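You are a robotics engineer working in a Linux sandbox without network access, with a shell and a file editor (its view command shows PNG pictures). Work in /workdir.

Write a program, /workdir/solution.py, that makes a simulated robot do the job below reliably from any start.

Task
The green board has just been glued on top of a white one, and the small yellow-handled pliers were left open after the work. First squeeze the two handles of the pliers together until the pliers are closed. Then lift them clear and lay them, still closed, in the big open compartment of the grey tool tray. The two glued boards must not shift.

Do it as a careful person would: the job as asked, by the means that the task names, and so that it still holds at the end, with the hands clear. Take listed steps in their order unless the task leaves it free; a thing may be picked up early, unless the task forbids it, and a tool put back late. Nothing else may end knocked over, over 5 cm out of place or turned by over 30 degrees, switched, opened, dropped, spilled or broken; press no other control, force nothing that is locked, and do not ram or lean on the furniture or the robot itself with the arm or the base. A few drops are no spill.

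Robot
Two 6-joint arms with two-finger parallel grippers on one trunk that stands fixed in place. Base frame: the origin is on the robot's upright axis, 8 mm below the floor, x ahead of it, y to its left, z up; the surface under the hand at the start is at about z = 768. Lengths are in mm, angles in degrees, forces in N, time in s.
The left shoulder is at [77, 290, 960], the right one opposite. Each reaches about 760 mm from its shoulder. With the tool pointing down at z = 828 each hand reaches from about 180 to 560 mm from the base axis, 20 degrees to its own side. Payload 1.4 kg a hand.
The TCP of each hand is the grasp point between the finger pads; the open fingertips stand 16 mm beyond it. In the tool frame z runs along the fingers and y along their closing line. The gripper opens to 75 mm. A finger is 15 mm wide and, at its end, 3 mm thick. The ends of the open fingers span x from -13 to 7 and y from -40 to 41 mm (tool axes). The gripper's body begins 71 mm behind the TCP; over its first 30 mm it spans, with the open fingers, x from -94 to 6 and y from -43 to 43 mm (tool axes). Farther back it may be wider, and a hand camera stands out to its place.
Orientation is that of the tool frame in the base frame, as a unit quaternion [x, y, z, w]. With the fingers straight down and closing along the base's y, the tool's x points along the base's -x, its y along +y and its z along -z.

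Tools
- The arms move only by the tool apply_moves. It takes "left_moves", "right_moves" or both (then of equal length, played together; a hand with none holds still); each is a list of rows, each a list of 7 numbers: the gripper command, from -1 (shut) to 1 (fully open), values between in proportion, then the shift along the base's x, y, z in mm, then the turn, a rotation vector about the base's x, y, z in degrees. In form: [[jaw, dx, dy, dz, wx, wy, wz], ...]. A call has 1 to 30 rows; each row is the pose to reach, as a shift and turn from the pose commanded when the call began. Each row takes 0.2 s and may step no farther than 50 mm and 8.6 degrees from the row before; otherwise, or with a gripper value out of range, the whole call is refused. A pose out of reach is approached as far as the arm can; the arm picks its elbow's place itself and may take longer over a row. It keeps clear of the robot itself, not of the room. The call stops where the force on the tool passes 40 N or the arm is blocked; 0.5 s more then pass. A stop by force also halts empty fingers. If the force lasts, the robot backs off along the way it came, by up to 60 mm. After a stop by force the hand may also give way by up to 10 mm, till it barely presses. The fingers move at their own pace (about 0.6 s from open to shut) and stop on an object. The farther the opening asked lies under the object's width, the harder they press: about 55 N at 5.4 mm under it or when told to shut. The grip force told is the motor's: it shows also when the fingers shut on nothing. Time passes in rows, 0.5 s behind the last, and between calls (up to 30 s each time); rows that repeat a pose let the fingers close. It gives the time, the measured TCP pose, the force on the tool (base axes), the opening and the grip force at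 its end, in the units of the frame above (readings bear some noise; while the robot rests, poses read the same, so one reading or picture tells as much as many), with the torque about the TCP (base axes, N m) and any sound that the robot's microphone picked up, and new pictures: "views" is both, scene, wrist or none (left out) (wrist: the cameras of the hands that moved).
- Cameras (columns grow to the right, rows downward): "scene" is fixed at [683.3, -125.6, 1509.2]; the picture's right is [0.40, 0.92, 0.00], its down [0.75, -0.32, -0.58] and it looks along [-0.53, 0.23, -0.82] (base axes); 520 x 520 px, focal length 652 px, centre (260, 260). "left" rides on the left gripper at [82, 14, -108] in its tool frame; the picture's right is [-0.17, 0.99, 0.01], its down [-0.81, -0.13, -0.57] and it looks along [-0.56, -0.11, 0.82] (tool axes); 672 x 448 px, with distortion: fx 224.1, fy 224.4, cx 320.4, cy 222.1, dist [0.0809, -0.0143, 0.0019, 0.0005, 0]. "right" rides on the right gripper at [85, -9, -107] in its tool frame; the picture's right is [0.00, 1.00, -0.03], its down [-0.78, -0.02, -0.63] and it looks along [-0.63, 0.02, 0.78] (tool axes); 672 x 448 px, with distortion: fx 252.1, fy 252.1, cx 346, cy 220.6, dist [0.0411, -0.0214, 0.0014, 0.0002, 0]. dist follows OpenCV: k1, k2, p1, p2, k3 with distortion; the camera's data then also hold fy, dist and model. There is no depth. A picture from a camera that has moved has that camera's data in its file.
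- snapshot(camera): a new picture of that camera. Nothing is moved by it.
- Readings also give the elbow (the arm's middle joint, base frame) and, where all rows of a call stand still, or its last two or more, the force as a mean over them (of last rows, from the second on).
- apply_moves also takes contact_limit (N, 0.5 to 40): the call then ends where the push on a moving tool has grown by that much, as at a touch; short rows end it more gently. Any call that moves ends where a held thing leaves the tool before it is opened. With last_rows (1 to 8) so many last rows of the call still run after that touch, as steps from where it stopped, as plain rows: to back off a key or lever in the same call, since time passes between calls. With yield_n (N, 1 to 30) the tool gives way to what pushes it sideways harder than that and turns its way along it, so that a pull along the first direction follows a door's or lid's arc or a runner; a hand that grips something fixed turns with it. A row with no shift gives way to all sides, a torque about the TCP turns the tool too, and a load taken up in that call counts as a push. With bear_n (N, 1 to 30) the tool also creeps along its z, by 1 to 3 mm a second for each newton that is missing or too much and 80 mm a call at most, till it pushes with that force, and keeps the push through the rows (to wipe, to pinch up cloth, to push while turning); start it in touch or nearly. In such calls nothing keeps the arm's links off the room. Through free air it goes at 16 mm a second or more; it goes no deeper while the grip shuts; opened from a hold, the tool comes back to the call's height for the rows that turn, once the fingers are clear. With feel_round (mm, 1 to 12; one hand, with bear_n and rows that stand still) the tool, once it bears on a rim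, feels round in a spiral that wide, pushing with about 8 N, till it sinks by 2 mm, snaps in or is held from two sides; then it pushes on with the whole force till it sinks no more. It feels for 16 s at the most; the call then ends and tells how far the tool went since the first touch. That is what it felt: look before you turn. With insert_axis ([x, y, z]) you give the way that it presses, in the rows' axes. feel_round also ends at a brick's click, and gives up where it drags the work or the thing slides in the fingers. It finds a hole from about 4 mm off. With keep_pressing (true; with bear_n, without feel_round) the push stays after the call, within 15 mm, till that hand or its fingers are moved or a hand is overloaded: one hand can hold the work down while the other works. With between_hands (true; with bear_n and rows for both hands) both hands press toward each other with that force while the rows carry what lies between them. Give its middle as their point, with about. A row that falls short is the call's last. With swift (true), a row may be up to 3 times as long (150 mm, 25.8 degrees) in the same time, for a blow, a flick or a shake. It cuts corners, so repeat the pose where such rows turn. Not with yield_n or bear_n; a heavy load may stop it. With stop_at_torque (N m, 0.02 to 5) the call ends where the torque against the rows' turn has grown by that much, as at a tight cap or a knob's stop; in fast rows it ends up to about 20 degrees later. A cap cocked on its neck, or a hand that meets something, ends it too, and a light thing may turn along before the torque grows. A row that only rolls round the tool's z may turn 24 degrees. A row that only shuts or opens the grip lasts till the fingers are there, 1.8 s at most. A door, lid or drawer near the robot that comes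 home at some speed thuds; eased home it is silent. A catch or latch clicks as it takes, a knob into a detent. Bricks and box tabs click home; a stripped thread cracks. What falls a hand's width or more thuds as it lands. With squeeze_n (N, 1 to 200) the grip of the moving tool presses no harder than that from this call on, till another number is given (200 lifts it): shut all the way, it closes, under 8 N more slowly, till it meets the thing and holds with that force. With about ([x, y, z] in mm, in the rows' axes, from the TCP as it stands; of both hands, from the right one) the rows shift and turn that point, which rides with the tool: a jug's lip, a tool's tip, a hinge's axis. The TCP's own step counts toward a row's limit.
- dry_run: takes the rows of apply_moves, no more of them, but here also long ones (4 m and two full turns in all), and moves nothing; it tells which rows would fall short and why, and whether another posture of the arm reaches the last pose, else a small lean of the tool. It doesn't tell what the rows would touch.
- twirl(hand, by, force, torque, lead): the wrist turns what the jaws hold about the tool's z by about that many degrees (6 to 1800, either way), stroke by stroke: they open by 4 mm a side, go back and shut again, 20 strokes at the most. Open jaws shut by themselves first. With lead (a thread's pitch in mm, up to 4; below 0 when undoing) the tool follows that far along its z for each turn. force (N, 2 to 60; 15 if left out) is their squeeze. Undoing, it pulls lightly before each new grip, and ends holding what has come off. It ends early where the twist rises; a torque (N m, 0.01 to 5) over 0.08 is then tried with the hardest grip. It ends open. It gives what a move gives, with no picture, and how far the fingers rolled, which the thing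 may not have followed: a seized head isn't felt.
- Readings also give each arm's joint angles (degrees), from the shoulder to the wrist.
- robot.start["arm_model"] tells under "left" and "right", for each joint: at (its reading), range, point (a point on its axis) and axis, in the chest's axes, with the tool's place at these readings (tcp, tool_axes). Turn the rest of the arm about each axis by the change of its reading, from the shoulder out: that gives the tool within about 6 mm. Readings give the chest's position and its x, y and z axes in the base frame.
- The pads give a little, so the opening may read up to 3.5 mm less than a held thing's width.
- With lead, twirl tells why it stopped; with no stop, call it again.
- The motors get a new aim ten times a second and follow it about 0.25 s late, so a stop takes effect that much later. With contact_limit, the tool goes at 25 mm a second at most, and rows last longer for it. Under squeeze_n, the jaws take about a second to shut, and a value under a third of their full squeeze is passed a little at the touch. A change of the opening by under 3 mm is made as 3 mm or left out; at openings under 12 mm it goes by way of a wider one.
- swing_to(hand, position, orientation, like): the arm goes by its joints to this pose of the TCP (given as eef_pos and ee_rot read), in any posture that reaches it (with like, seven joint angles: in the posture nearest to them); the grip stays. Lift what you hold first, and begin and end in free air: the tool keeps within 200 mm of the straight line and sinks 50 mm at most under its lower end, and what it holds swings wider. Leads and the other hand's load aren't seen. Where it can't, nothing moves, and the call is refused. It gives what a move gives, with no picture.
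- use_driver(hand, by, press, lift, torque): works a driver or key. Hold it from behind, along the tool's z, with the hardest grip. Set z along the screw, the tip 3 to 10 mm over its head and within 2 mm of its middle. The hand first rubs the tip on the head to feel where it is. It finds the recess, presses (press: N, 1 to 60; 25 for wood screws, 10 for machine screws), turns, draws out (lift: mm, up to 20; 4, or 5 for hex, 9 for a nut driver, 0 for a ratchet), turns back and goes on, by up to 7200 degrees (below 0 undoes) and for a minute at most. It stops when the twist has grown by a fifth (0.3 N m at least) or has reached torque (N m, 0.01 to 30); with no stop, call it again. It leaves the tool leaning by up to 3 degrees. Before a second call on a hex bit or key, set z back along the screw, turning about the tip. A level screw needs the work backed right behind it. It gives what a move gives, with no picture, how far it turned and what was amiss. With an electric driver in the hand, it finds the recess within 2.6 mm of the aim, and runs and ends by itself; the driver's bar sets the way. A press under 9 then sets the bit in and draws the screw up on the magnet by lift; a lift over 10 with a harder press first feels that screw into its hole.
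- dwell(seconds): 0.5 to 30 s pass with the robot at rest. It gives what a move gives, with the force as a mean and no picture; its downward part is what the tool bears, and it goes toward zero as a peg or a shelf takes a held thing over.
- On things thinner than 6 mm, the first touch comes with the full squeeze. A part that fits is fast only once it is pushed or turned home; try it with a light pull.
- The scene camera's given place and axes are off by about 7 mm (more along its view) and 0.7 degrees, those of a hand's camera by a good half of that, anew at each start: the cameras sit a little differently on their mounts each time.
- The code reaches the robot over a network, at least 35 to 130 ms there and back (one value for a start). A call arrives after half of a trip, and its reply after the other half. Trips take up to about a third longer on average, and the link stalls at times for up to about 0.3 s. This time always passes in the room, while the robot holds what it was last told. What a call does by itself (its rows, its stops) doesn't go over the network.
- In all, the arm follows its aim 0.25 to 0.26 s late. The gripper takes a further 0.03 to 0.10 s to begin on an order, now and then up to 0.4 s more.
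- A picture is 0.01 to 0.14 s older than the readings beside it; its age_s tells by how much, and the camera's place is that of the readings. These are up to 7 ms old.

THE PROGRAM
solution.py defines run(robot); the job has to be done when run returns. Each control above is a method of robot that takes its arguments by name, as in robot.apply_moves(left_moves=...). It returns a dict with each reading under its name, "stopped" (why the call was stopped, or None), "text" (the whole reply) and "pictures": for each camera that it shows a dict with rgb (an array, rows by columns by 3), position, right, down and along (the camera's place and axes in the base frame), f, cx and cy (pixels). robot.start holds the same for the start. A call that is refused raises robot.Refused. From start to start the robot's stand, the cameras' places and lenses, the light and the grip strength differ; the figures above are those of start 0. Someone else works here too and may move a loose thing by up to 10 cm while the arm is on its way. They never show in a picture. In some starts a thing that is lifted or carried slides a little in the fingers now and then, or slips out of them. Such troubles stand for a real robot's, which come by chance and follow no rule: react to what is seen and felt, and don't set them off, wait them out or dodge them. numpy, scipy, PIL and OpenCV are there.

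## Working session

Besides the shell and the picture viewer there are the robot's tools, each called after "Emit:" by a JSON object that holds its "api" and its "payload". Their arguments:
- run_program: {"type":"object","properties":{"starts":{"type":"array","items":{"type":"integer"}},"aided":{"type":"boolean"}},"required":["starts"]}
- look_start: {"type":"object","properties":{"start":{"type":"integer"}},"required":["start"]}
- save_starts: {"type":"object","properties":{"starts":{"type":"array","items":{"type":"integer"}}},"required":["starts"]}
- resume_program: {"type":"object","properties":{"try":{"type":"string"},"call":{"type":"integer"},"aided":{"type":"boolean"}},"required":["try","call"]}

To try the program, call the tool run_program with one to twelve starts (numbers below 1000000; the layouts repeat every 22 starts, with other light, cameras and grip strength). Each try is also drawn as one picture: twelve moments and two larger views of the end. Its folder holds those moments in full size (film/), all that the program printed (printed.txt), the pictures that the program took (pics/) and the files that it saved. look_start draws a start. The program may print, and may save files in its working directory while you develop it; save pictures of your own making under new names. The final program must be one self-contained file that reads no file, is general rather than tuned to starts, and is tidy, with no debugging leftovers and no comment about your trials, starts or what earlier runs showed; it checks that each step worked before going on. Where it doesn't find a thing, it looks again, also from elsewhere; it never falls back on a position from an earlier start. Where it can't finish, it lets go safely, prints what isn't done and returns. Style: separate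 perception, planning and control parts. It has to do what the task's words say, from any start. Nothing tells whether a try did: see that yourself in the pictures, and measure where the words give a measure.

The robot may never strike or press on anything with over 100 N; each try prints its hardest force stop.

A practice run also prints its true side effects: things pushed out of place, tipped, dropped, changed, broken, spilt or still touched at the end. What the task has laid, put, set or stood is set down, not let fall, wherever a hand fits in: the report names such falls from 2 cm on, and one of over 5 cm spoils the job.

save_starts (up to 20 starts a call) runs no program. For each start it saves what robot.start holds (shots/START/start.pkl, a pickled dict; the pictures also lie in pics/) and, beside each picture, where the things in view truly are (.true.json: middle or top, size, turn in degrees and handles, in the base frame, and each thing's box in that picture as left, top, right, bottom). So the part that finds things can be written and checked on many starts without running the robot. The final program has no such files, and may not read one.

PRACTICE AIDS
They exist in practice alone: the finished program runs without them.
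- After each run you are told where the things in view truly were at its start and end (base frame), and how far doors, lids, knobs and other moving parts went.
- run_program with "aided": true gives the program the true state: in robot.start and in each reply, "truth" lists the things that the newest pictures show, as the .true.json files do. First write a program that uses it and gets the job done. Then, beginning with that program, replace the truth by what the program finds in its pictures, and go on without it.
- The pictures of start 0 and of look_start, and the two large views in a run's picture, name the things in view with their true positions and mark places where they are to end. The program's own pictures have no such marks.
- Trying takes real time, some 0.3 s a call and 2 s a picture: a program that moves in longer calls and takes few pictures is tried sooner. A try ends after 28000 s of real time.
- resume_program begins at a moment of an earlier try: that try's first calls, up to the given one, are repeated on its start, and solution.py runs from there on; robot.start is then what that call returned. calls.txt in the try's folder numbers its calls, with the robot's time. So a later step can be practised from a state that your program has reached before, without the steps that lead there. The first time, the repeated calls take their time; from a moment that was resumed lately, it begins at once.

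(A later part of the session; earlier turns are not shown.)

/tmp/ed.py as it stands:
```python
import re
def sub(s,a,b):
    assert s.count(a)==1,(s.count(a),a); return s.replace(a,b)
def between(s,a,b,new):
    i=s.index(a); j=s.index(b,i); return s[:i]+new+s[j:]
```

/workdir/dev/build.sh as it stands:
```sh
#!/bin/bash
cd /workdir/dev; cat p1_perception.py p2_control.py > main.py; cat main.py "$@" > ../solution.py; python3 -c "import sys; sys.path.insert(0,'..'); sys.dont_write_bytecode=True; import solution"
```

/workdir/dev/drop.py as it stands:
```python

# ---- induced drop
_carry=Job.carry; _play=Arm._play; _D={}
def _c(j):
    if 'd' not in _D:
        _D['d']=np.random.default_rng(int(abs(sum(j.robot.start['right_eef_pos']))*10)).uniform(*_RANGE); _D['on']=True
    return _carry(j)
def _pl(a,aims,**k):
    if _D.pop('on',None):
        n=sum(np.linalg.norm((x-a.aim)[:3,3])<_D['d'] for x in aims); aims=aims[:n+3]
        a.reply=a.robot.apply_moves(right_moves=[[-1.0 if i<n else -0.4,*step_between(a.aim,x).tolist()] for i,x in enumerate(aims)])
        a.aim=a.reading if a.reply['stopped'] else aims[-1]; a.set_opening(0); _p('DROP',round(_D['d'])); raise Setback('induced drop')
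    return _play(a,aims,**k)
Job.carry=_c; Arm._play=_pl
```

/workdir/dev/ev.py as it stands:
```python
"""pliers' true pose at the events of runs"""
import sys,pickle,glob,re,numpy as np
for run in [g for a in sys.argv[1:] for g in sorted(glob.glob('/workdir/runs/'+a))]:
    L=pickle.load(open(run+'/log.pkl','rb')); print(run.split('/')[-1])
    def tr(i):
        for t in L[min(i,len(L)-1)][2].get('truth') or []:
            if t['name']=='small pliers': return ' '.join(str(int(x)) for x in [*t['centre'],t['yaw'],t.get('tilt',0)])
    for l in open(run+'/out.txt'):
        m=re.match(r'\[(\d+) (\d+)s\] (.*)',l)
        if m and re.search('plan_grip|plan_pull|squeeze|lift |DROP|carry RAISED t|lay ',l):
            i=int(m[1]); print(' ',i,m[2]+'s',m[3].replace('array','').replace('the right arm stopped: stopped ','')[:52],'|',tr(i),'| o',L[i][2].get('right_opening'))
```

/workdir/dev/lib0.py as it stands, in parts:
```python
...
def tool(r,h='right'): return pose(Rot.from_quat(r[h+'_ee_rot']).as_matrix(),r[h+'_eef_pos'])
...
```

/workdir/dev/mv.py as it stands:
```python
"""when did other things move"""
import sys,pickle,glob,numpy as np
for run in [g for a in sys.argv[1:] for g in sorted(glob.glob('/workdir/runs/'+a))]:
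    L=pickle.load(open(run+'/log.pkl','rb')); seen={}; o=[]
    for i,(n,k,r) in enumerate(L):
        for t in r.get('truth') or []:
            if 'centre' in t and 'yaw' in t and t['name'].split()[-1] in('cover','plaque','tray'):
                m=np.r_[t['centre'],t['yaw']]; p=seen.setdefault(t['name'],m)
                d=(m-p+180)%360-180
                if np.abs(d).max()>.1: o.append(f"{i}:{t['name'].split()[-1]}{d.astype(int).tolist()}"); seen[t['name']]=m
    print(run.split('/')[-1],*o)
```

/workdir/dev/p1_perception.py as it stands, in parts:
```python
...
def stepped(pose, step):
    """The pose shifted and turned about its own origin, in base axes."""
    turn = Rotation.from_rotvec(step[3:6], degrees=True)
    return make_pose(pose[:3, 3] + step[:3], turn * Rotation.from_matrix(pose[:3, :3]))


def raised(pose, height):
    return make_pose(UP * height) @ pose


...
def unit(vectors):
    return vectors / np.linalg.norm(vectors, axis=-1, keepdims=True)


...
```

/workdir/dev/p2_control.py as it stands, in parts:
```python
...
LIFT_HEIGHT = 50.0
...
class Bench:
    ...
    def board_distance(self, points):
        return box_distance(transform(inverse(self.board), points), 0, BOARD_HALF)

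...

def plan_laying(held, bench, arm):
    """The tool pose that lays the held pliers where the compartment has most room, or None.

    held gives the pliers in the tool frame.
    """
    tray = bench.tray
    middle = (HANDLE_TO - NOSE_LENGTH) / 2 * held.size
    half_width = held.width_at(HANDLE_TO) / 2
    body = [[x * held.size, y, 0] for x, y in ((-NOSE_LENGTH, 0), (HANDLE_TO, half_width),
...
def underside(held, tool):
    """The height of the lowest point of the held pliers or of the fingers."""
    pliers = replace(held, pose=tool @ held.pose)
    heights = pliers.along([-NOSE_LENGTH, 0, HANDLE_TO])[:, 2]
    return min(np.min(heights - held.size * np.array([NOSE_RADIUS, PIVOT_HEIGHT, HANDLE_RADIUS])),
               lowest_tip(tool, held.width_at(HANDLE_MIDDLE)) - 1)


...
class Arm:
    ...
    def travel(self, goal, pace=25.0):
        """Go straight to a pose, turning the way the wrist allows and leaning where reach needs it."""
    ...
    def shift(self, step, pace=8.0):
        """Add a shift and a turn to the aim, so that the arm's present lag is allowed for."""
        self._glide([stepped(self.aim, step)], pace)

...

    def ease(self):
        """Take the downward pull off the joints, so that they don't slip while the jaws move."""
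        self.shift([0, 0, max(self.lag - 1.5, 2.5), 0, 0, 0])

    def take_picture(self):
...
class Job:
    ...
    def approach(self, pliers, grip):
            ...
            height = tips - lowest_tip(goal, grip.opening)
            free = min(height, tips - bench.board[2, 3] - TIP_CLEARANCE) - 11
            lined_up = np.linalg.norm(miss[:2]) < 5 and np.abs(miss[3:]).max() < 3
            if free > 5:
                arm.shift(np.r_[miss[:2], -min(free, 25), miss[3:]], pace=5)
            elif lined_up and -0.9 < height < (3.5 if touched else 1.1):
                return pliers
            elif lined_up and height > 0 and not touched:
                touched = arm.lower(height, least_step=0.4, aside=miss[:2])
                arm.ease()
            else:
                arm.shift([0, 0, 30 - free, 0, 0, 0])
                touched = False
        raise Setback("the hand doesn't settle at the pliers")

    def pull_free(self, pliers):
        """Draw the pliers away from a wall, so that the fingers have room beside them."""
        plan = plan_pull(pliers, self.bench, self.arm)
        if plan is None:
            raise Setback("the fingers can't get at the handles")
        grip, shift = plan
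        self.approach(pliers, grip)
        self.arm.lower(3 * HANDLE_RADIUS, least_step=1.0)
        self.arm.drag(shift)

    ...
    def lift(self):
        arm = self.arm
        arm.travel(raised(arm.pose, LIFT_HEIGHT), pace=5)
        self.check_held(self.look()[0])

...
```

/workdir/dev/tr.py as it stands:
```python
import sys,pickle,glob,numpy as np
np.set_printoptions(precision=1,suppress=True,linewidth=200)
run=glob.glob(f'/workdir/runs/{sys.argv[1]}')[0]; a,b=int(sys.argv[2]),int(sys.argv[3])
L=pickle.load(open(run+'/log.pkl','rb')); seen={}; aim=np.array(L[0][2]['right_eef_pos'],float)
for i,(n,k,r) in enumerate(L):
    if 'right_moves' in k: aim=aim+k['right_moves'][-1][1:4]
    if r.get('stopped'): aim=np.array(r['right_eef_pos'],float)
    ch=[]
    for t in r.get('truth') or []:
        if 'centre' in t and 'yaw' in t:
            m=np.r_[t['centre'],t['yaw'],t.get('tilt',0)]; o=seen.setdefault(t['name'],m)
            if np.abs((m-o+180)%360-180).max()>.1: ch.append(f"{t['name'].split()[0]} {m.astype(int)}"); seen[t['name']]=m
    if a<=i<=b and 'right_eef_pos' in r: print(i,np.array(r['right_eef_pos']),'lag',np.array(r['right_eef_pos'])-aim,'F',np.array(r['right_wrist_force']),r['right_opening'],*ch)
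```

Emit:
{"api": "run_program", "payload": {"starts": [44,45,46,47,48,49,50,51], "aided": true}}

```text
start 44: the program ran to its end; ended at 150 s after 89 calls; force stops 0; side effects: pliers tipped; picture: runs/030_start44/film.png
truly, at the start (base frame, mm): small pliers middle [409.0, -96.0, 796.0], turned -180.0 degrees; pliers handle middle [403.0, -86.0, 797.0], turned to -0.0 degrees (shut -16.0, open 3.0); grey tool tray top [343.0, 133.0, 771.0], turned -176.0 degrees; green printed cover middle [409.0, -96.0, 786.0], turned -180.0 degrees; white printed plaque middle [409.0, -96.0, 774.0], turned -180.0 degrees; grey tool tray middle [366.0, 103.0, 781.0], turned -176.0 degrees; blue screwdriver middle [392.0, 132.0, 779.0], turned -180.0 degrees; crochet hook middle [468.0, 219.0, 771.0], turned -180.0 degrees; white yarn skein middle [541.0, 71.0, 807.0], turned -11.0 degrees; white yarn length middle [548.0, 243.0, 775.0]; tweezer leg middle [622.0, 113.0, 772.0], turned to -0.0 degrees (shut 0.0, open 6.0); white printed bracket middle [670.0, -256.0, 789.0], turned -180.0 degrees; hex driver middle [630.0, 216.0, 774.0], turned -180.0 degrees
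truly, at the end (base frame, mm): small pliers middle [328.0, 128.0, 776.0], turned 179.0 degrees; pliers handle middle [328.0, 120.0, 776.0], turned to -16.0 degrees (shut -16.0, open 3.0); grey tool tray top [343.0, 133.0, 771.0], turned -176.0 degrees; green printed cover middle [409.0, -97.0, 786.0], turned -179.0 degrees; white printed plaque middle [409.0, -96.0, 774.0], turned -180.0 degrees; blue screwdriver middle [392.0, 132.0, 779.0], turned -180.0 degrees; grey tool tray middle [366.0, 104.0, 781.0], turned -176.0 degrees; crochet hook middle [468.0, 219.0, 771.0], turned -180.0 degrees; white yarn skein middle [541.0, 71.0, 807.0], turned -11.0 degrees; white yarn length middle [548.0, 243.0, 775.0]; tweezer leg middle [622.0, 113.0, 772.0], turned to -0.0 degrees (shut 0.0, open 6.0); hex driver middle [630.0, 216.0, 774.0], turned -180.0 degrees
truly, parts that move: pliers handle turns from -16 (shut) to 3 (open) degrees: -0 at the start, -16 to -0 on the way, -16 at the end; tweezer leg turns from 0 (shut) to 6 (open) degrees: -0 at the start, -0 to -0 on the way, -0 at the end
Trying again: induced drop.
Done: the pliers lie closed in the tray's big compartment.

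start 45: the program ran to its end; ended at 144 s after 88 calls; force stops 0; side effects: none; picture: runs/030_start45/film.png
truly, at the start (base frame, mm): small pliers middle [388.0, -116.0, 794.0], turned -180.0 degrees; pliers handle middle [382.0, -106.0, 795.0], turned to 0.0 degrees (shut -16.0, open 3.0); grey tool tray top [315.0, 115.0, 769.0], turned -180.0 degrees; green printed cover middle [388.0, -116.0, 784.0], turned -180.0 degrees; white printed plaque middle [388.0, -116.0, 772.0], turned -180.0 degrees; grey tool tray middle [337.0, 83.0, 779.0], turned -180.0 degrees; blue screwdriver middle [372.0, 112.0, 778.0], turned -180.0 degrees; crochet hook middle [446.0, 200.0, 769.0], turned -180.0 degrees; white yarn skein middle [519.0, 51.0, 805.0], turned -11.0 degrees; yarn end middle [561.0, -8.0, 772.0]; white printed bracket middle [649.0, -274.0, 788.0], turned -180.0 degrees; white yarn length middle [529.0, 211.0, 774.0]; tweezer leg middle [587.0, 113.0, 771.0], turned to -0.0 degrees (shut 0.0, open 6.0); black tweezers middle [589.0, 119.0, 773.0], turned -180.0 degrees; hex driver middle [608.0, 197.0, 772.0], turned -180.0 degrees
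truly, at the end (base frame, mm): small pliers middle [313.0, 118.0, 774.0], turned -116.0 degrees; pliers handle middle [305.0, 121.0, 775.0], turned to -16.0 degrees (shut -16.0, open 3.0); grey tool tray top [311.0, 113.0, 769.0], turned -179.0 degrees; green printed cover middle [388.0, -116.0, 784.0], turned -180.0 degrees; white printed plaque middle [388.0, -116.0, 772.0], turned -180.0 degrees; grey tool tray middle [334.0, 81.0, 779.0], turned -179.0 degrees; blue screwdriver middle [368.0, 111.0, 778.0], turned -179.0 degrees; crochet hook middle [446.0, 200.0, 769.0], turned -180.0 degrees; white yarn skein middle [519.0, 51.0, 805.0], turned -11.0 degrees; white yarn length middle [529.0, 211.0, 774.0]; yarn end middle [561.0, -8.0, 772.0]; tweezer leg middle [587.0, 113.0, 771.0], turned to -0.0 degrees (shut 0.0, open 6.0); black tweezers middle [589.0, 119.0, 773.0], turned -180.0 degrees; hex driver middle [608.0, 197.0, 772.0], turned -180.0 degrees
truly, parts that move: pliers handle turns from -16 (shut) to 3 (open) degrees: 0 at the start, -16 to 0 on the way, -16 at the end; tweezer leg turns from 0 (shut) to 6 (open) degrees: -0 at the start, -0 to -0 on the way, -0 at the end
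Trying again: induced drop.
Done: the pliers lie closed in the tray's big compartment.

start 46: the program ran to its end; ended at 164 s after 100 calls; force stops 0; side effects: none; picture: runs/030_start46/film.png
truly, at the start (base frame, mm): small pliers middle [354.0, -228.0, 780.0], turned 174.0 degrees; pliers handle middle [349.0, -216.0, 781.0], turned to -0.0 degrees (shut -16.0, open 3.0); grey tool tray top [309.0, 2.0, 755.0], turned 179.0 degrees; green printed cover middle [354.0, -228.0, 770.0], turned 174.0 degrees; white printed plaque middle [354.0, -228.0, 758.0], turned 174.0 degrees; grey tool tray middle [331.0, -31.0, 765.0], turned 179.0 degrees; blue screwdriver middle [365.0, 1.0, 763.0], turned 174.0 degrees; crochet hook middle [448.0, 79.0, 755.0], turned 174.0 degrees; white yarn skein middle [504.0, -77.0, 791.0], turned -17.0 degrees; white yarn length middle [518.0, 82.0, 760.0]; white printed bracket middle [595.0, -415.0, 774.0], turned 174.0 degrees; yarn end middle [539.0, -140.0, 758.0]; tweezer leg middle [578.0, -23.0, 756.0], turned to -0.0 degrees (shut 0.0, open 6.0); hex driver middle [608.0, 58.0, 757.0], turned 174.0 degrees
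truly, at the end (base frame, mm): small pliers middle [309.0, 6.0, 760.0], turned -178.0 degrees; pliers handle middle [309.0, 15.0, 761.0], turned to -16.0 degrees (shut -16.0, open 3.0); grey tool tray top [307.0, 3.0, 755.0], turned 179.0 degrees; green printed cover middle [354.0, -228.0, 770.0], turned 174.0 degrees; white printed plaque middle [354.0, -228.0, 758.0], turned 174.0 degrees; blue screwdriver middle [363.0, 2.0, 763.0], turned 174.0 degrees; grey tool tray middle [328.0, -30.0, 765.0], turned 179.0 degrees; crochet hook middle [448.0, 79.0, 755.0], turned 174.0 degrees; white yarn skein middle [504.0, -77.0, 791.0], turned -17.0 degrees; white yarn length middle [518.0, 82.0, 760.0]; tweezer leg middle [578.0, -23.0, 756.0], turned to -0.0 degrees (shut 0.0, open 6.0); black tweezers middle [580.0, -17.0, 758.0], turned 174.0 degrees; yarn end middle [539.0, -140.0, 758.0]; hex driver middle [608.0, 58.0, 757.0], turned 174.0 degrees
truly, parts that move: pliers handle turns from -16 (shut) to 3 (open) degrees: -0 at the start, -16 to -0 on the way, -16 at the end; tweezer leg turns from 0 (shut) to 6 (open) degrees: -0 at the start, -0 to -0 on the way, -0 at the end
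Trying again: induced drop.
Done: the pliers lie closed in the tray's big compartment.

start 47: the program ran to its end; ended at 223 s after 137 calls; force stops 0; side effects: none; picture: runs/030_start47/film.png
truly, at the start (base frame, mm): small pliers middle [417.0, -161.0, 792.0], turned 175.0 degrees; pliers handle middle [412.0, -150.0, 793.0], turned to -0.0 degrees (shut -16.0, open 3.0); grey tool tray top [365.0, 76.0, 767.0], turned 175.0 degrees; green printed cover middle [417.0, -161.0, 782.0], turned 175.0 degrees; white printed plaque middle [417.0, -161.0, 770.0], turned 175.0 degrees; grey tool tray middle [384.0, 41.0, 777.0], turned 175.0 degrees; blue screwdriver middle [422.0, 68.0, 775.0], turned 175.0 degrees; crochet hook middle [503.0, 148.0, 767.0], turned 175.0 degrees; white yarn skein middle [562.0, -7.0, 803.0], turned -16.0 degrees; white yarn length middle [572.0, 151.0, 771.0]; yarn end middle [599.0, -69.0, 770.0]; tweezer leg middle [636.0, 49.0, 768.0], turned to -0.0 degrees (shut 0.0, open 6.0); black tweezers middle [638.0, 55.0, 770.0], turned 175.0 degrees; white printed bracket middle [662.0, -343.0, 786.0], turned 175.0 degrees
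truly, at the end (base frame, mm): small pliers middle [344.0, 72.0, 772.0], turned 176.0 degrees; pliers handle middle [344.0, 80.0, 773.0], turned to -16.0 degrees (shut -16.0, open 3.0); grey tool tray top [363.0, 78.0, 767.0], turned 174.0 degrees; green printed cover middle [417.0, -161.0, 782.0], turned 175.0 degrees; white printed plaque middle [417.0, -161.0, 770.0], turned 175.0 degrees; grey tool tray middle [382.0, 43.0, 777.0], turned 174.0 degrees; blue screwdriver middle [421.0, 69.0, 775.0], turned 175.0 degrees; crochet hook middle [503.0, 148.0, 767.0], turned 175.0 degrees; white yarn skein middle [562.0, -7.0, 803.0], turned -16.0 degrees; white yarn length middle [572.0, 151.0, 771.0]; tweezer leg middle [636.0, 49.0, 768.0], turned to -0.0 degrees (shut 0.0, open 6.0); black tweezers middle [638.0, 55.0, 770.0], turned 175.0 degrees; yarn end middle [599.0, -69.0, 770.0]; hex driver middle [664.0, 131.0, 769.0], turned 175.0 degrees
truly, parts that move: pliers handle turns from -16 (shut) to 3 (open) degrees: -0 at the start, -16 to -0 on the way, -16 at the end; tweezer leg turns from 0 (shut) to 6 (open) degrees: -0 at the start, -0 to -0 on the way, -0 at the end
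Trying again: induced drop.
Trying again: the arm stopped (stopped in row 10 (right hand): the held thing left the tool; the commanded pose is now the measured one).
Done: the pliers lie closed in the tray's big compartment.

start 48: the program ran to its end; ended at 191 s after 117 calls; force stops 0; side effects: none; picture: runs/030_start48/film.png
truly, at the start (base frame, mm): small pliers middle [443.0, -86.0, 793.0], turned -176.0 degrees; pliers handle middle [436.0, -75.0, 794.0], turned to -0.0 degrees (shut -16.0, open 3.0); grey tool tray top [354.0, 136.0, 767.0], turned -176.0 degrees; green printed cover middle [443.0, -86.0, 783.0], turned -176.0 degrees; white printed plaque middle [443.0, -86.0, 771.0], turned -176.0 degrees; grey tool tray middle [378.0, 105.0, 778.0], turned -176.0 degrees; blue screwdriver middle [412.0, 141.0, 776.0], turned -176.0 degrees; crochet hook middle [481.0, 233.0, 768.0], turned -176.0 degrees; white yarn skein middle [563.0, 90.0, 804.0], turned -7.0 degrees; white yarn length middle [560.0, 262.0, 772.0]; yarn end middle [609.0, 34.0, 771.0]; tweezer leg middle [627.0, 156.0, 769.0], turned to -0.0 degrees (shut 0.0, open 6.0); white printed bracket middle [714.0, -227.0, 788.0], turned -176.0 degrees; hex driver middle [642.0, 241.0, 770.0], turned -176.0 degrees
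truly, at the end (base frame, mm): small pliers middle [339.0, 138.0, 773.0], turned 79.0 degrees; pliers handle middle [348.0, 136.0, 774.0], turned to -16.0 degrees (shut -16.0, open 3.0); grey tool tray top [350.0, 133.0, 767.0], turned -175.0 degrees; green printed cover middle [443.0, -86.0, 783.0], turned -176.0 degrees; white printed plaque middle [443.0, -86.0, 771.0], turned -176.0 degrees; blue screwdriver middle [410.0, 140.0, 776.0], turned -175.0 degrees; grey tool tray middle [375.0, 103.0, 778.0], turned -175.0 degrees; crochet hook middle [481.0, 233.0, 768.0], turned -176.0 degrees; white yarn skein middle [563.0, 90.0, 804.0], turned -7.0 degrees; white yarn length middle [560.0, 262.0, 772.0]; tweezer leg middle [627.0, 156.0, 769.0], turned to -0.0 degrees (shut 0.0, open 6.0); hex driver middle [642.0, 241.0, 770.0], turned -176.0 degrees
truly, parts that move: pliers handle turns from -16 (shut) to 3 (open) degrees: -0 at the start, -16 to -0 on the way, -16 at the end; tweezer leg turns from 0 (shut) to 6 (open) degrees: -0 at the start, -0 to -0 on the way, -0 at the end
Trying again: induced drop.
Done: the pliers lie closed in the tray's big compartment.

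start 49: the program ran to its end; ended at 146 s after 91 calls; force stops 0; side effects: pliers tipped; picture: runs/030_start49/film.png
truly, at the start (base frame, mm): small pliers middle [355.0, -150.0, 790.0], turned -176.0 degrees; pliers handle middle [349.0, -141.0, 790.0], turned to -0.0 degrees (shut -16.0, open 3.0); grey tool tray top [270.0, 75.0, 764.0], turned -176.0 degrees; green printed cover middle [355.0, -150.0, 780.0], turned -176.0 degrees; white printed plaque middle [355.0, -150.0, 768.0], turned -176.0 degrees; grey tool tray middle [294.0, 45.0, 775.0], turned -176.0 degrees; blue screwdriver middle [326.0, 76.0, 773.0], turned -176.0 degrees; white yarn skein middle [477.0, 24.0, 801.0], turned -7.0 degrees; crochet hook middle [396.0, 168.0, 765.0], turned -176.0 degrees; white yarn length middle [480.0, 188.0, 769.0]; yarn end middle [522.0, -32.0, 768.0]; tweezer leg middle [541.0, 90.0, 766.0], turned to -0.0 degrees (shut 0.0, open 6.0); black tweezers middle [542.0, 96.0, 768.0], turned -176.0 degrees; hex driver middle [557.0, 175.0, 768.0], turned -176.0 degrees; white printed bracket middle [625.0, -294.0, 783.0], turned -176.0 degrees
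truly, at the end (base frame, mm): small pliers middle [258.0, 72.0, 770.0], turned -69.0 degrees; pliers handle middle [266.0, 75.0, 770.0], turned to -16.0 degrees (shut -16.0, open 3.0); grey tool tray top [271.0, 74.0, 764.0], turned -176.0 degrees; green printed cover middle [355.0, -152.0, 780.0], turned -175.0 degrees; white printed plaque middle [355.0, -151.0, 768.0], turned -176.0 degrees; blue screwdriver middle [327.0, 75.0, 773.0], turned -176.0 degrees; grey tool tray middle [295.0, 44.0, 775.0], turned -176.0 degrees; crochet hook middle [396.0, 168.0, 765.0], turned -176.0 degrees; white yarn skein middle [477.0, 24.0, 801.0], turned -7.0 degrees; white yarn length middle [480.0, 188.0, 769.0]; tweezer leg middle [541.0, 90.0, 766.0], turned to -0.0 degrees (shut 0.0, open 6.0); yarn end middle [522.0, -32.0, 768.0]; black tweezers middle [542.0, 96.0, 768.0], turned -176.0 degrees; hex driver middle [557.0, 175.0, 768.0], turned -176.0 degrees
truly, parts that move: pliers handle turns from -16 (shut) to 3 (open) degrees: -0 at the start, -16 to -0 on the way, -16 at the end; tweezer leg turns from 0 (shut) to 6 (open) degrees: -0 at the start, -0 to -0 on the way, -0 at the end
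Trying again: induced drop.
Done: the pliers lie closed in the tray's big compartment.

start 50: the program ran to its end; ended at 150 s after 86 calls; force stops 0; side effects: none; picture: runs/030_start50/film.png
truly, at the start (base frame, mm): small pliers middle [425.0, -133.0, 798.0], turned -175.0 degrees; pliers handle middle [417.0, -122.0, 798.0], turned to -0.0 degrees (shut -16.0, open 3.0); grey tool tray top [333.0, 89.0, 772.0], turned -175.0 degrees; green printed cover middle [425.0, -133.0, 787.0], turned -175.0 degrees; white printed plaque middle [425.0, -133.0, 775.0], turned -175.0 degrees; grey tool tray middle [357.0, 60.0, 781.0], turned -175.0 degrees; blue screwdriver middle [388.0, 91.0, 780.0], turned -175.0 degrees; crochet hook middle [456.0, 186.0, 772.0], turned -175.0 degrees; white yarn skein middle [541.0, 45.0, 808.0], turned -6.0 degrees; white yarn length middle [530.0, 218.0, 776.0]; hex driver middle [617.0, 198.0, 775.0], turned -175.0 degrees
truly, at the end (base frame, mm): small pliers middle [325.0, 85.0, 777.0], turned 79.0 degrees; pliers handle middle [334.0, 83.0, 778.0], turned to -16.0 degrees (shut -16.0, open 3.0); grey tool tray top [333.0, 89.0, 772.0], turned -175.0 degrees; green printed cover middle [425.0, -133.0, 787.0], turned -175.0 degrees; white printed plaque middle [425.0, -133.0, 775.0], turned -175.0 degrees; blue screwdriver middle [388.0, 91.0, 780.0], turned -175.0 degrees; grey tool tray middle [357.0, 60.0, 781.0], turned -175.0 degrees; crochet hook middle [456.0, 186.0, 772.0], turned -175.0 degrees; white yarn skein middle [541.0, 45.0, 808.0], turned -6.0 degrees; white yarn length middle [530.0, 218.0, 776.0]; tweezer leg middle [604.0, 112.0, 774.0], turned to -0.0 degrees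 (shut 0.0, open 6.0); black tweezers middle [605.0, 118.0, 775.0], turned -175.0 degrees; hex driver middle [617.0, 198.0, 775.0], turned -175.0 degrees
truly, parts that move: pliers handle turns from -16 (shut) to 3 (open) degrees: -0 at the start, -16 to -0 on the way, -16 at the end; tweezer leg turns from 0 (shut) to 6 (open) degrees: -0 at the start, -0 to -0 on the way, -0 at the end
Trying again: induced drop.
Done: the pliers lie closed in the tray's big compartment.

start 51: the program ran to its end; ended at 149 s after 88 calls; force stops 0; side effects: none; picture: runs/030_start51/film.png
truly, at the start (base frame, mm): small pliers middle [375.0, -174.0, 791.0], turned 180.0 degrees; pliers handle middle [370.0, -163.0, 791.0], turned to -0.1 degrees (shut -16.0, open 3.0); grey tool tray top [306.0, 56.0, 765.0], turned 180.0 degrees; green printed cover middle [375.0, -174.0, 781.0], turned 180.0 degrees; white printed plaque middle [375.0, -174.0, 769.0], turned 180.0 degrees; grey tool tray middle [327.0, 25.0, 775.0], turned 180.0 degrees; blue screwdriver middle [360.0, 53.0, 773.0], turned 180.0 degrees; white yarn skein middle [509.0, -8.0, 801.0], turned -11.0 degrees; crochet hook middle [438.0, 141.0, 765.0], turned 180.0 degrees; yarn end middle [550.0, -68.0, 769.0]; white yarn length middle [523.0, 162.0, 769.0]; tweezer leg middle [577.0, 53.0, 767.0], turned to -0.0 degrees (shut 0.0, open 6.0); black tweezers middle [579.0, 59.0, 769.0], turned 179.0 degrees; hex driver middle [599.0, 136.0, 768.0], turned 180.0 degrees; white printed bracket middle [635.0, -336.0, 784.0], turned 180.0 degrees
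truly, at the end (base frame, mm): small pliers middle [290.0, 54.0, 771.0], turned -176.0 degrees; pliers handle middle [290.0, 63.0, 771.0], turned to -16.0 degrees (shut -16.0, open 3.0); grey tool tray top [306.0, 56.0, 765.0], turned 180.0 degrees; green printed cover middle [375.0, -174.0, 781.0], turned 180.0 degrees; white printed plaque middle [375.0, -174.0, 769.0], turned 180.0 degrees; grey tool tray middle [327.0, 25.0, 775.0], turned 180.0 degrees; blue screwdriver middle [360.0, 52.0, 773.0], turned 180.0 degrees; crochet hook middle [438.0, 141.0, 765.0], turned 180.0 degrees; white yarn skein middle [509.0, -8.0, 801.0], turned -11.0 degrees; white yarn length middle [523.0, 162.0, 769.0]; tweezer leg middle [577.0, 53.0, 767.0], turned to -0.0 degrees (shut 0.0, open 6.0); yarn end middle [550.0, -68.0, 769.0]; black tweezers middle [579.0, 59.0, 769.0], turned 179.0 degrees; hex driver middle [599.0, 136.0, 768.0], turned 180.0 degrees
truly, parts that move: pliers handle turns from -16 (shut) to 3 (open) degrees: -0.1 at the start, -16 to -0.1 on the way, -16 at the end; tweezer leg turns from 0 (shut) to 6 (open) degrees: -0 at the start, -0 to -0 on the way, -0 at the end
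Trying again: induced drop.
Done: the pliers lie closed in the tray's big compartment.
```

```bash
cd /workdir/dev && python3 mv.py '030*'; for s in 44 47 48 49; do python3 ev.py 030_start$s | sed '2,4d' | grep -v -e 'lift ok' | head -n -1; done; python3 tr.py 030_start44 28 34 | cut -c1-170;  python3 tr.py 030_start49 28 36 | cut -c1-190
```

```text
030_start44 30:cover[0, -1, 0, 1] 30:tray[0, 1, 0, 0]
030_start45 80:tray[-3, -2, 0, 1]
030_start46 92:tray[-3, 1, 0, 0]
030_start47 111:tray[-2, 2, 0, -1]
030_start48 109:tray[-3, -2, 0, 1]
030_start49 32:cover[0, -1, 0, 0] 67:cover[0, -1, 0, 1] 67:plaque[0, -1, 0, 0] 83:tray[1, -1, 0, 0]
030_start50
030_start51
030_start44
  31 56s DROP 60 | 315 -44 773 -74 179 | o 0.0
  38 66s plan_grip (20, 33.3, ([17.9, -0. , -4.5]), 180, 0) | 315 -44 773 -74 179 | o 75.1
  66 106s squeeze ok | 315 -45 773 -74 179 | o 11.5
  81 136s lay ok | 328 128 776 179 179 | o 24.8
030_start47
  31 60s DROP 131 | 388 -42 791 177 6 | o 0.1
  38 69s plan_grip (20, 35.0, ([21.1, -0. , -6.1]), 180, 0) | 388 -42 791 177 6 | o 75.0
  61 103s squeeze ok | 389 -43 791 176 6 | o 12.2
  62 106s lift RAISED the arm stopped (stopped in row 10 (righ | 387 -42 791 175 6 | o 0.0
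  69 117s plan_grip (27, 36.8, ([26.6, -0. , -4.9]), 180, 0) | 387 -42 791 175 6 | o 75.0
  112 177s squeeze ok | 386 -41 791 173 6 | o 13.8
  129 208s lay ok | 344 72 772 176 0 | o 27.8
030_start48
  29 57s DROP 70 | 408 -29 794 -161 2 | o 0.0
  36 67s plan_grip (27, 36.4, ([26.2,  0. , -8. ]), 180, 0) | 408 -29 794 -161 2 | o 75.0
  89 140s squeeze ok | 407 -29 794 -161 2 | o 14.1
  109 177s lay ok | 339 138 773 79 0 | o 27.9
030_start49
  33 59s DROP 105 | 296 -85 780 -58 157 | o 0.0
  40 69s plan_grip (20, 33.7, ([16.4, -0. , -3.8]), 180, 2) | 296 -85 780 -58 157 | o 74.2
  66 103s squeeze ok | 296 -85 779 -59 157 | o 11.2
  83 134s lay ok | 258 72 770 -69 179 | o 25.2
28 [403.2 -90.6 851.3] lag [ -2.5  -1.9 -10.1] F [ 2.   1.2 -2.7] 10.7 small [ 405  -97  835 -172    1]
29 [403.2 -90.7 851.2] lag [ -2.5  -2.  -10.2] F [-0.3 -0.4 -2.1] 10.7
30 [375.8  -6.7 846.2] lag [ 1.6 -0.8  2.3] F [-5.6 -5.4  0.1] 22.6 small [315 -44 773 -74 179] green [ 409  -97  786 -179    0] grey [ 366  104  781 -176    0]
31 [375.6  -6.3 847.3] lag [ 1.4 -0.4  3.4] F [-4.6 -4.6 -0.4] 0.0
32 [373.4  -8.7 871.9] lag [-2.2 -2.4 -8.9] F [-4.1 -3.1 -2.3] 0.0
33 [373.2  -8.8 872.1] lag [-2.4 -2.5 -8.7] F [-0.5 -0.5 -2.5] 75.1
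34 [373.2  -8.8 872.1] lag [-2.4 -2.5 -8.7] F [ 0.  -1.2 -1.3] 75.1
28 [ 349.3 -138.9  805.3] lag [-0.5  0.9  1.9] F [-0.6 -0.2  0.4] 10.0 small [ 353 -149  790 -168    0]
29 [ 349.4 -139.3  805.3] lag [-0.4  0.5  1.9] F [-1.8 -0.9  0.6] 10.4
30 [ 345.3 -141.5  848.7] lag [-4.1 -2.2 -6.6] F [-1.2 -0.8 -1.5] 10.4 small [ 349 -152  833 -168    1]
31 [ 345.7 -141.3  849.3] lag [-3.7 -2.  -6. ] F [ 0.4 -0.9 -2.3] 10.4 small [ 349 -152  834 -168    1]
32 [298.7 -14.5 838.8] lag [0.2 0.3 2.7] F [-3.2 -4.1  0.3] 22.4 small [296 -85 780 -58 157] green [ 355 -151  780 -176    0]
33 [298.4 -14.  838.8] lag [-0.1  0.8  2.7] F [-1.6 -3.3  0.2] 0.0
34 [296.9 -16.4 869.2] lag [-1.5 -2.4 -4.9] F [ 3.2  4.1 -1.4] 0.0
35 [296.9 -17.4 870. ] lag [-1.5 -3.4 -4.1] F [ 0.8  2.  -1.1] 74.2
36 [296.9 -17.4 870. ] lag [-1.5 -3.4 -4.1] F [ 0.6  2.5 -2. ] 74.2
```

```bash
cd /workdir/dev && python3 - <<'EOF'
import sys; sys.path.insert(0,'/tmp')
from ed import *
s=open('p2_control.py').read()
s=sub(s,'''    def ease(self):
        """Take the downward pull off the joints, so that they don't slip while the jaws move."""
        self.shift([0, 0, max(self.lag - 1.5, 2.5), 0, 0, 0])
''','''    def ease(self, to_lag):
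        """Take the downward pull off the joints, so that they don't slip while the jaws move."""
        self.shift([0, 0, max(self.lag - to_lag, 2.5), 0, 0, 0])
''')
s=sub(s,'''aside=miss[:2])
                arm.ease()''','''aside=miss[:2])
                arm.ease(to_lag=1.5)''')
s=sub(s,'''least_step=1.0)
            arm.ease()''','''least_step=1.0)
            arm.ease(to_lag=-3)''')
s=sub(s,'''def plan_laying(held, bench, arm):''','''def plan_sidestep(held, bench, tool):
    """The level shift that keeps pliers which lie beside the boards from brushing them in the lift."""
    beside = underside(held, tool) < bench.board[2, 3] - 4 and 0 < bench.board_distance(tool[:3, 3]) < 70
    return np.r_[5 * beside * unit(tool[:2, 3] - bench.board[:2, 3]), 0, 0, 0, 0]


def plan_laying(held, bench, arm):''')
s=sub(s,'''        arm.travel(raised(arm.pose, LIFT_HEIGHT), pace=5)
''','''        sidestep = plan_sidestep(self.held, self.bench, arm.pose)
        goal = raised(stepped(arm.pose, sidestep), LIFT_HEIGHT)
        if sidestep.any():
            arm.shift(sidestep)
        arm.travel(goal, pace=5)
''')
open('p2_control.py','w').write(s)
EOF
echo '_RANGE=(55,125)' > x.py; ./build.sh p3_debug.py drop.py x.py
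```

```text
(no output)
```

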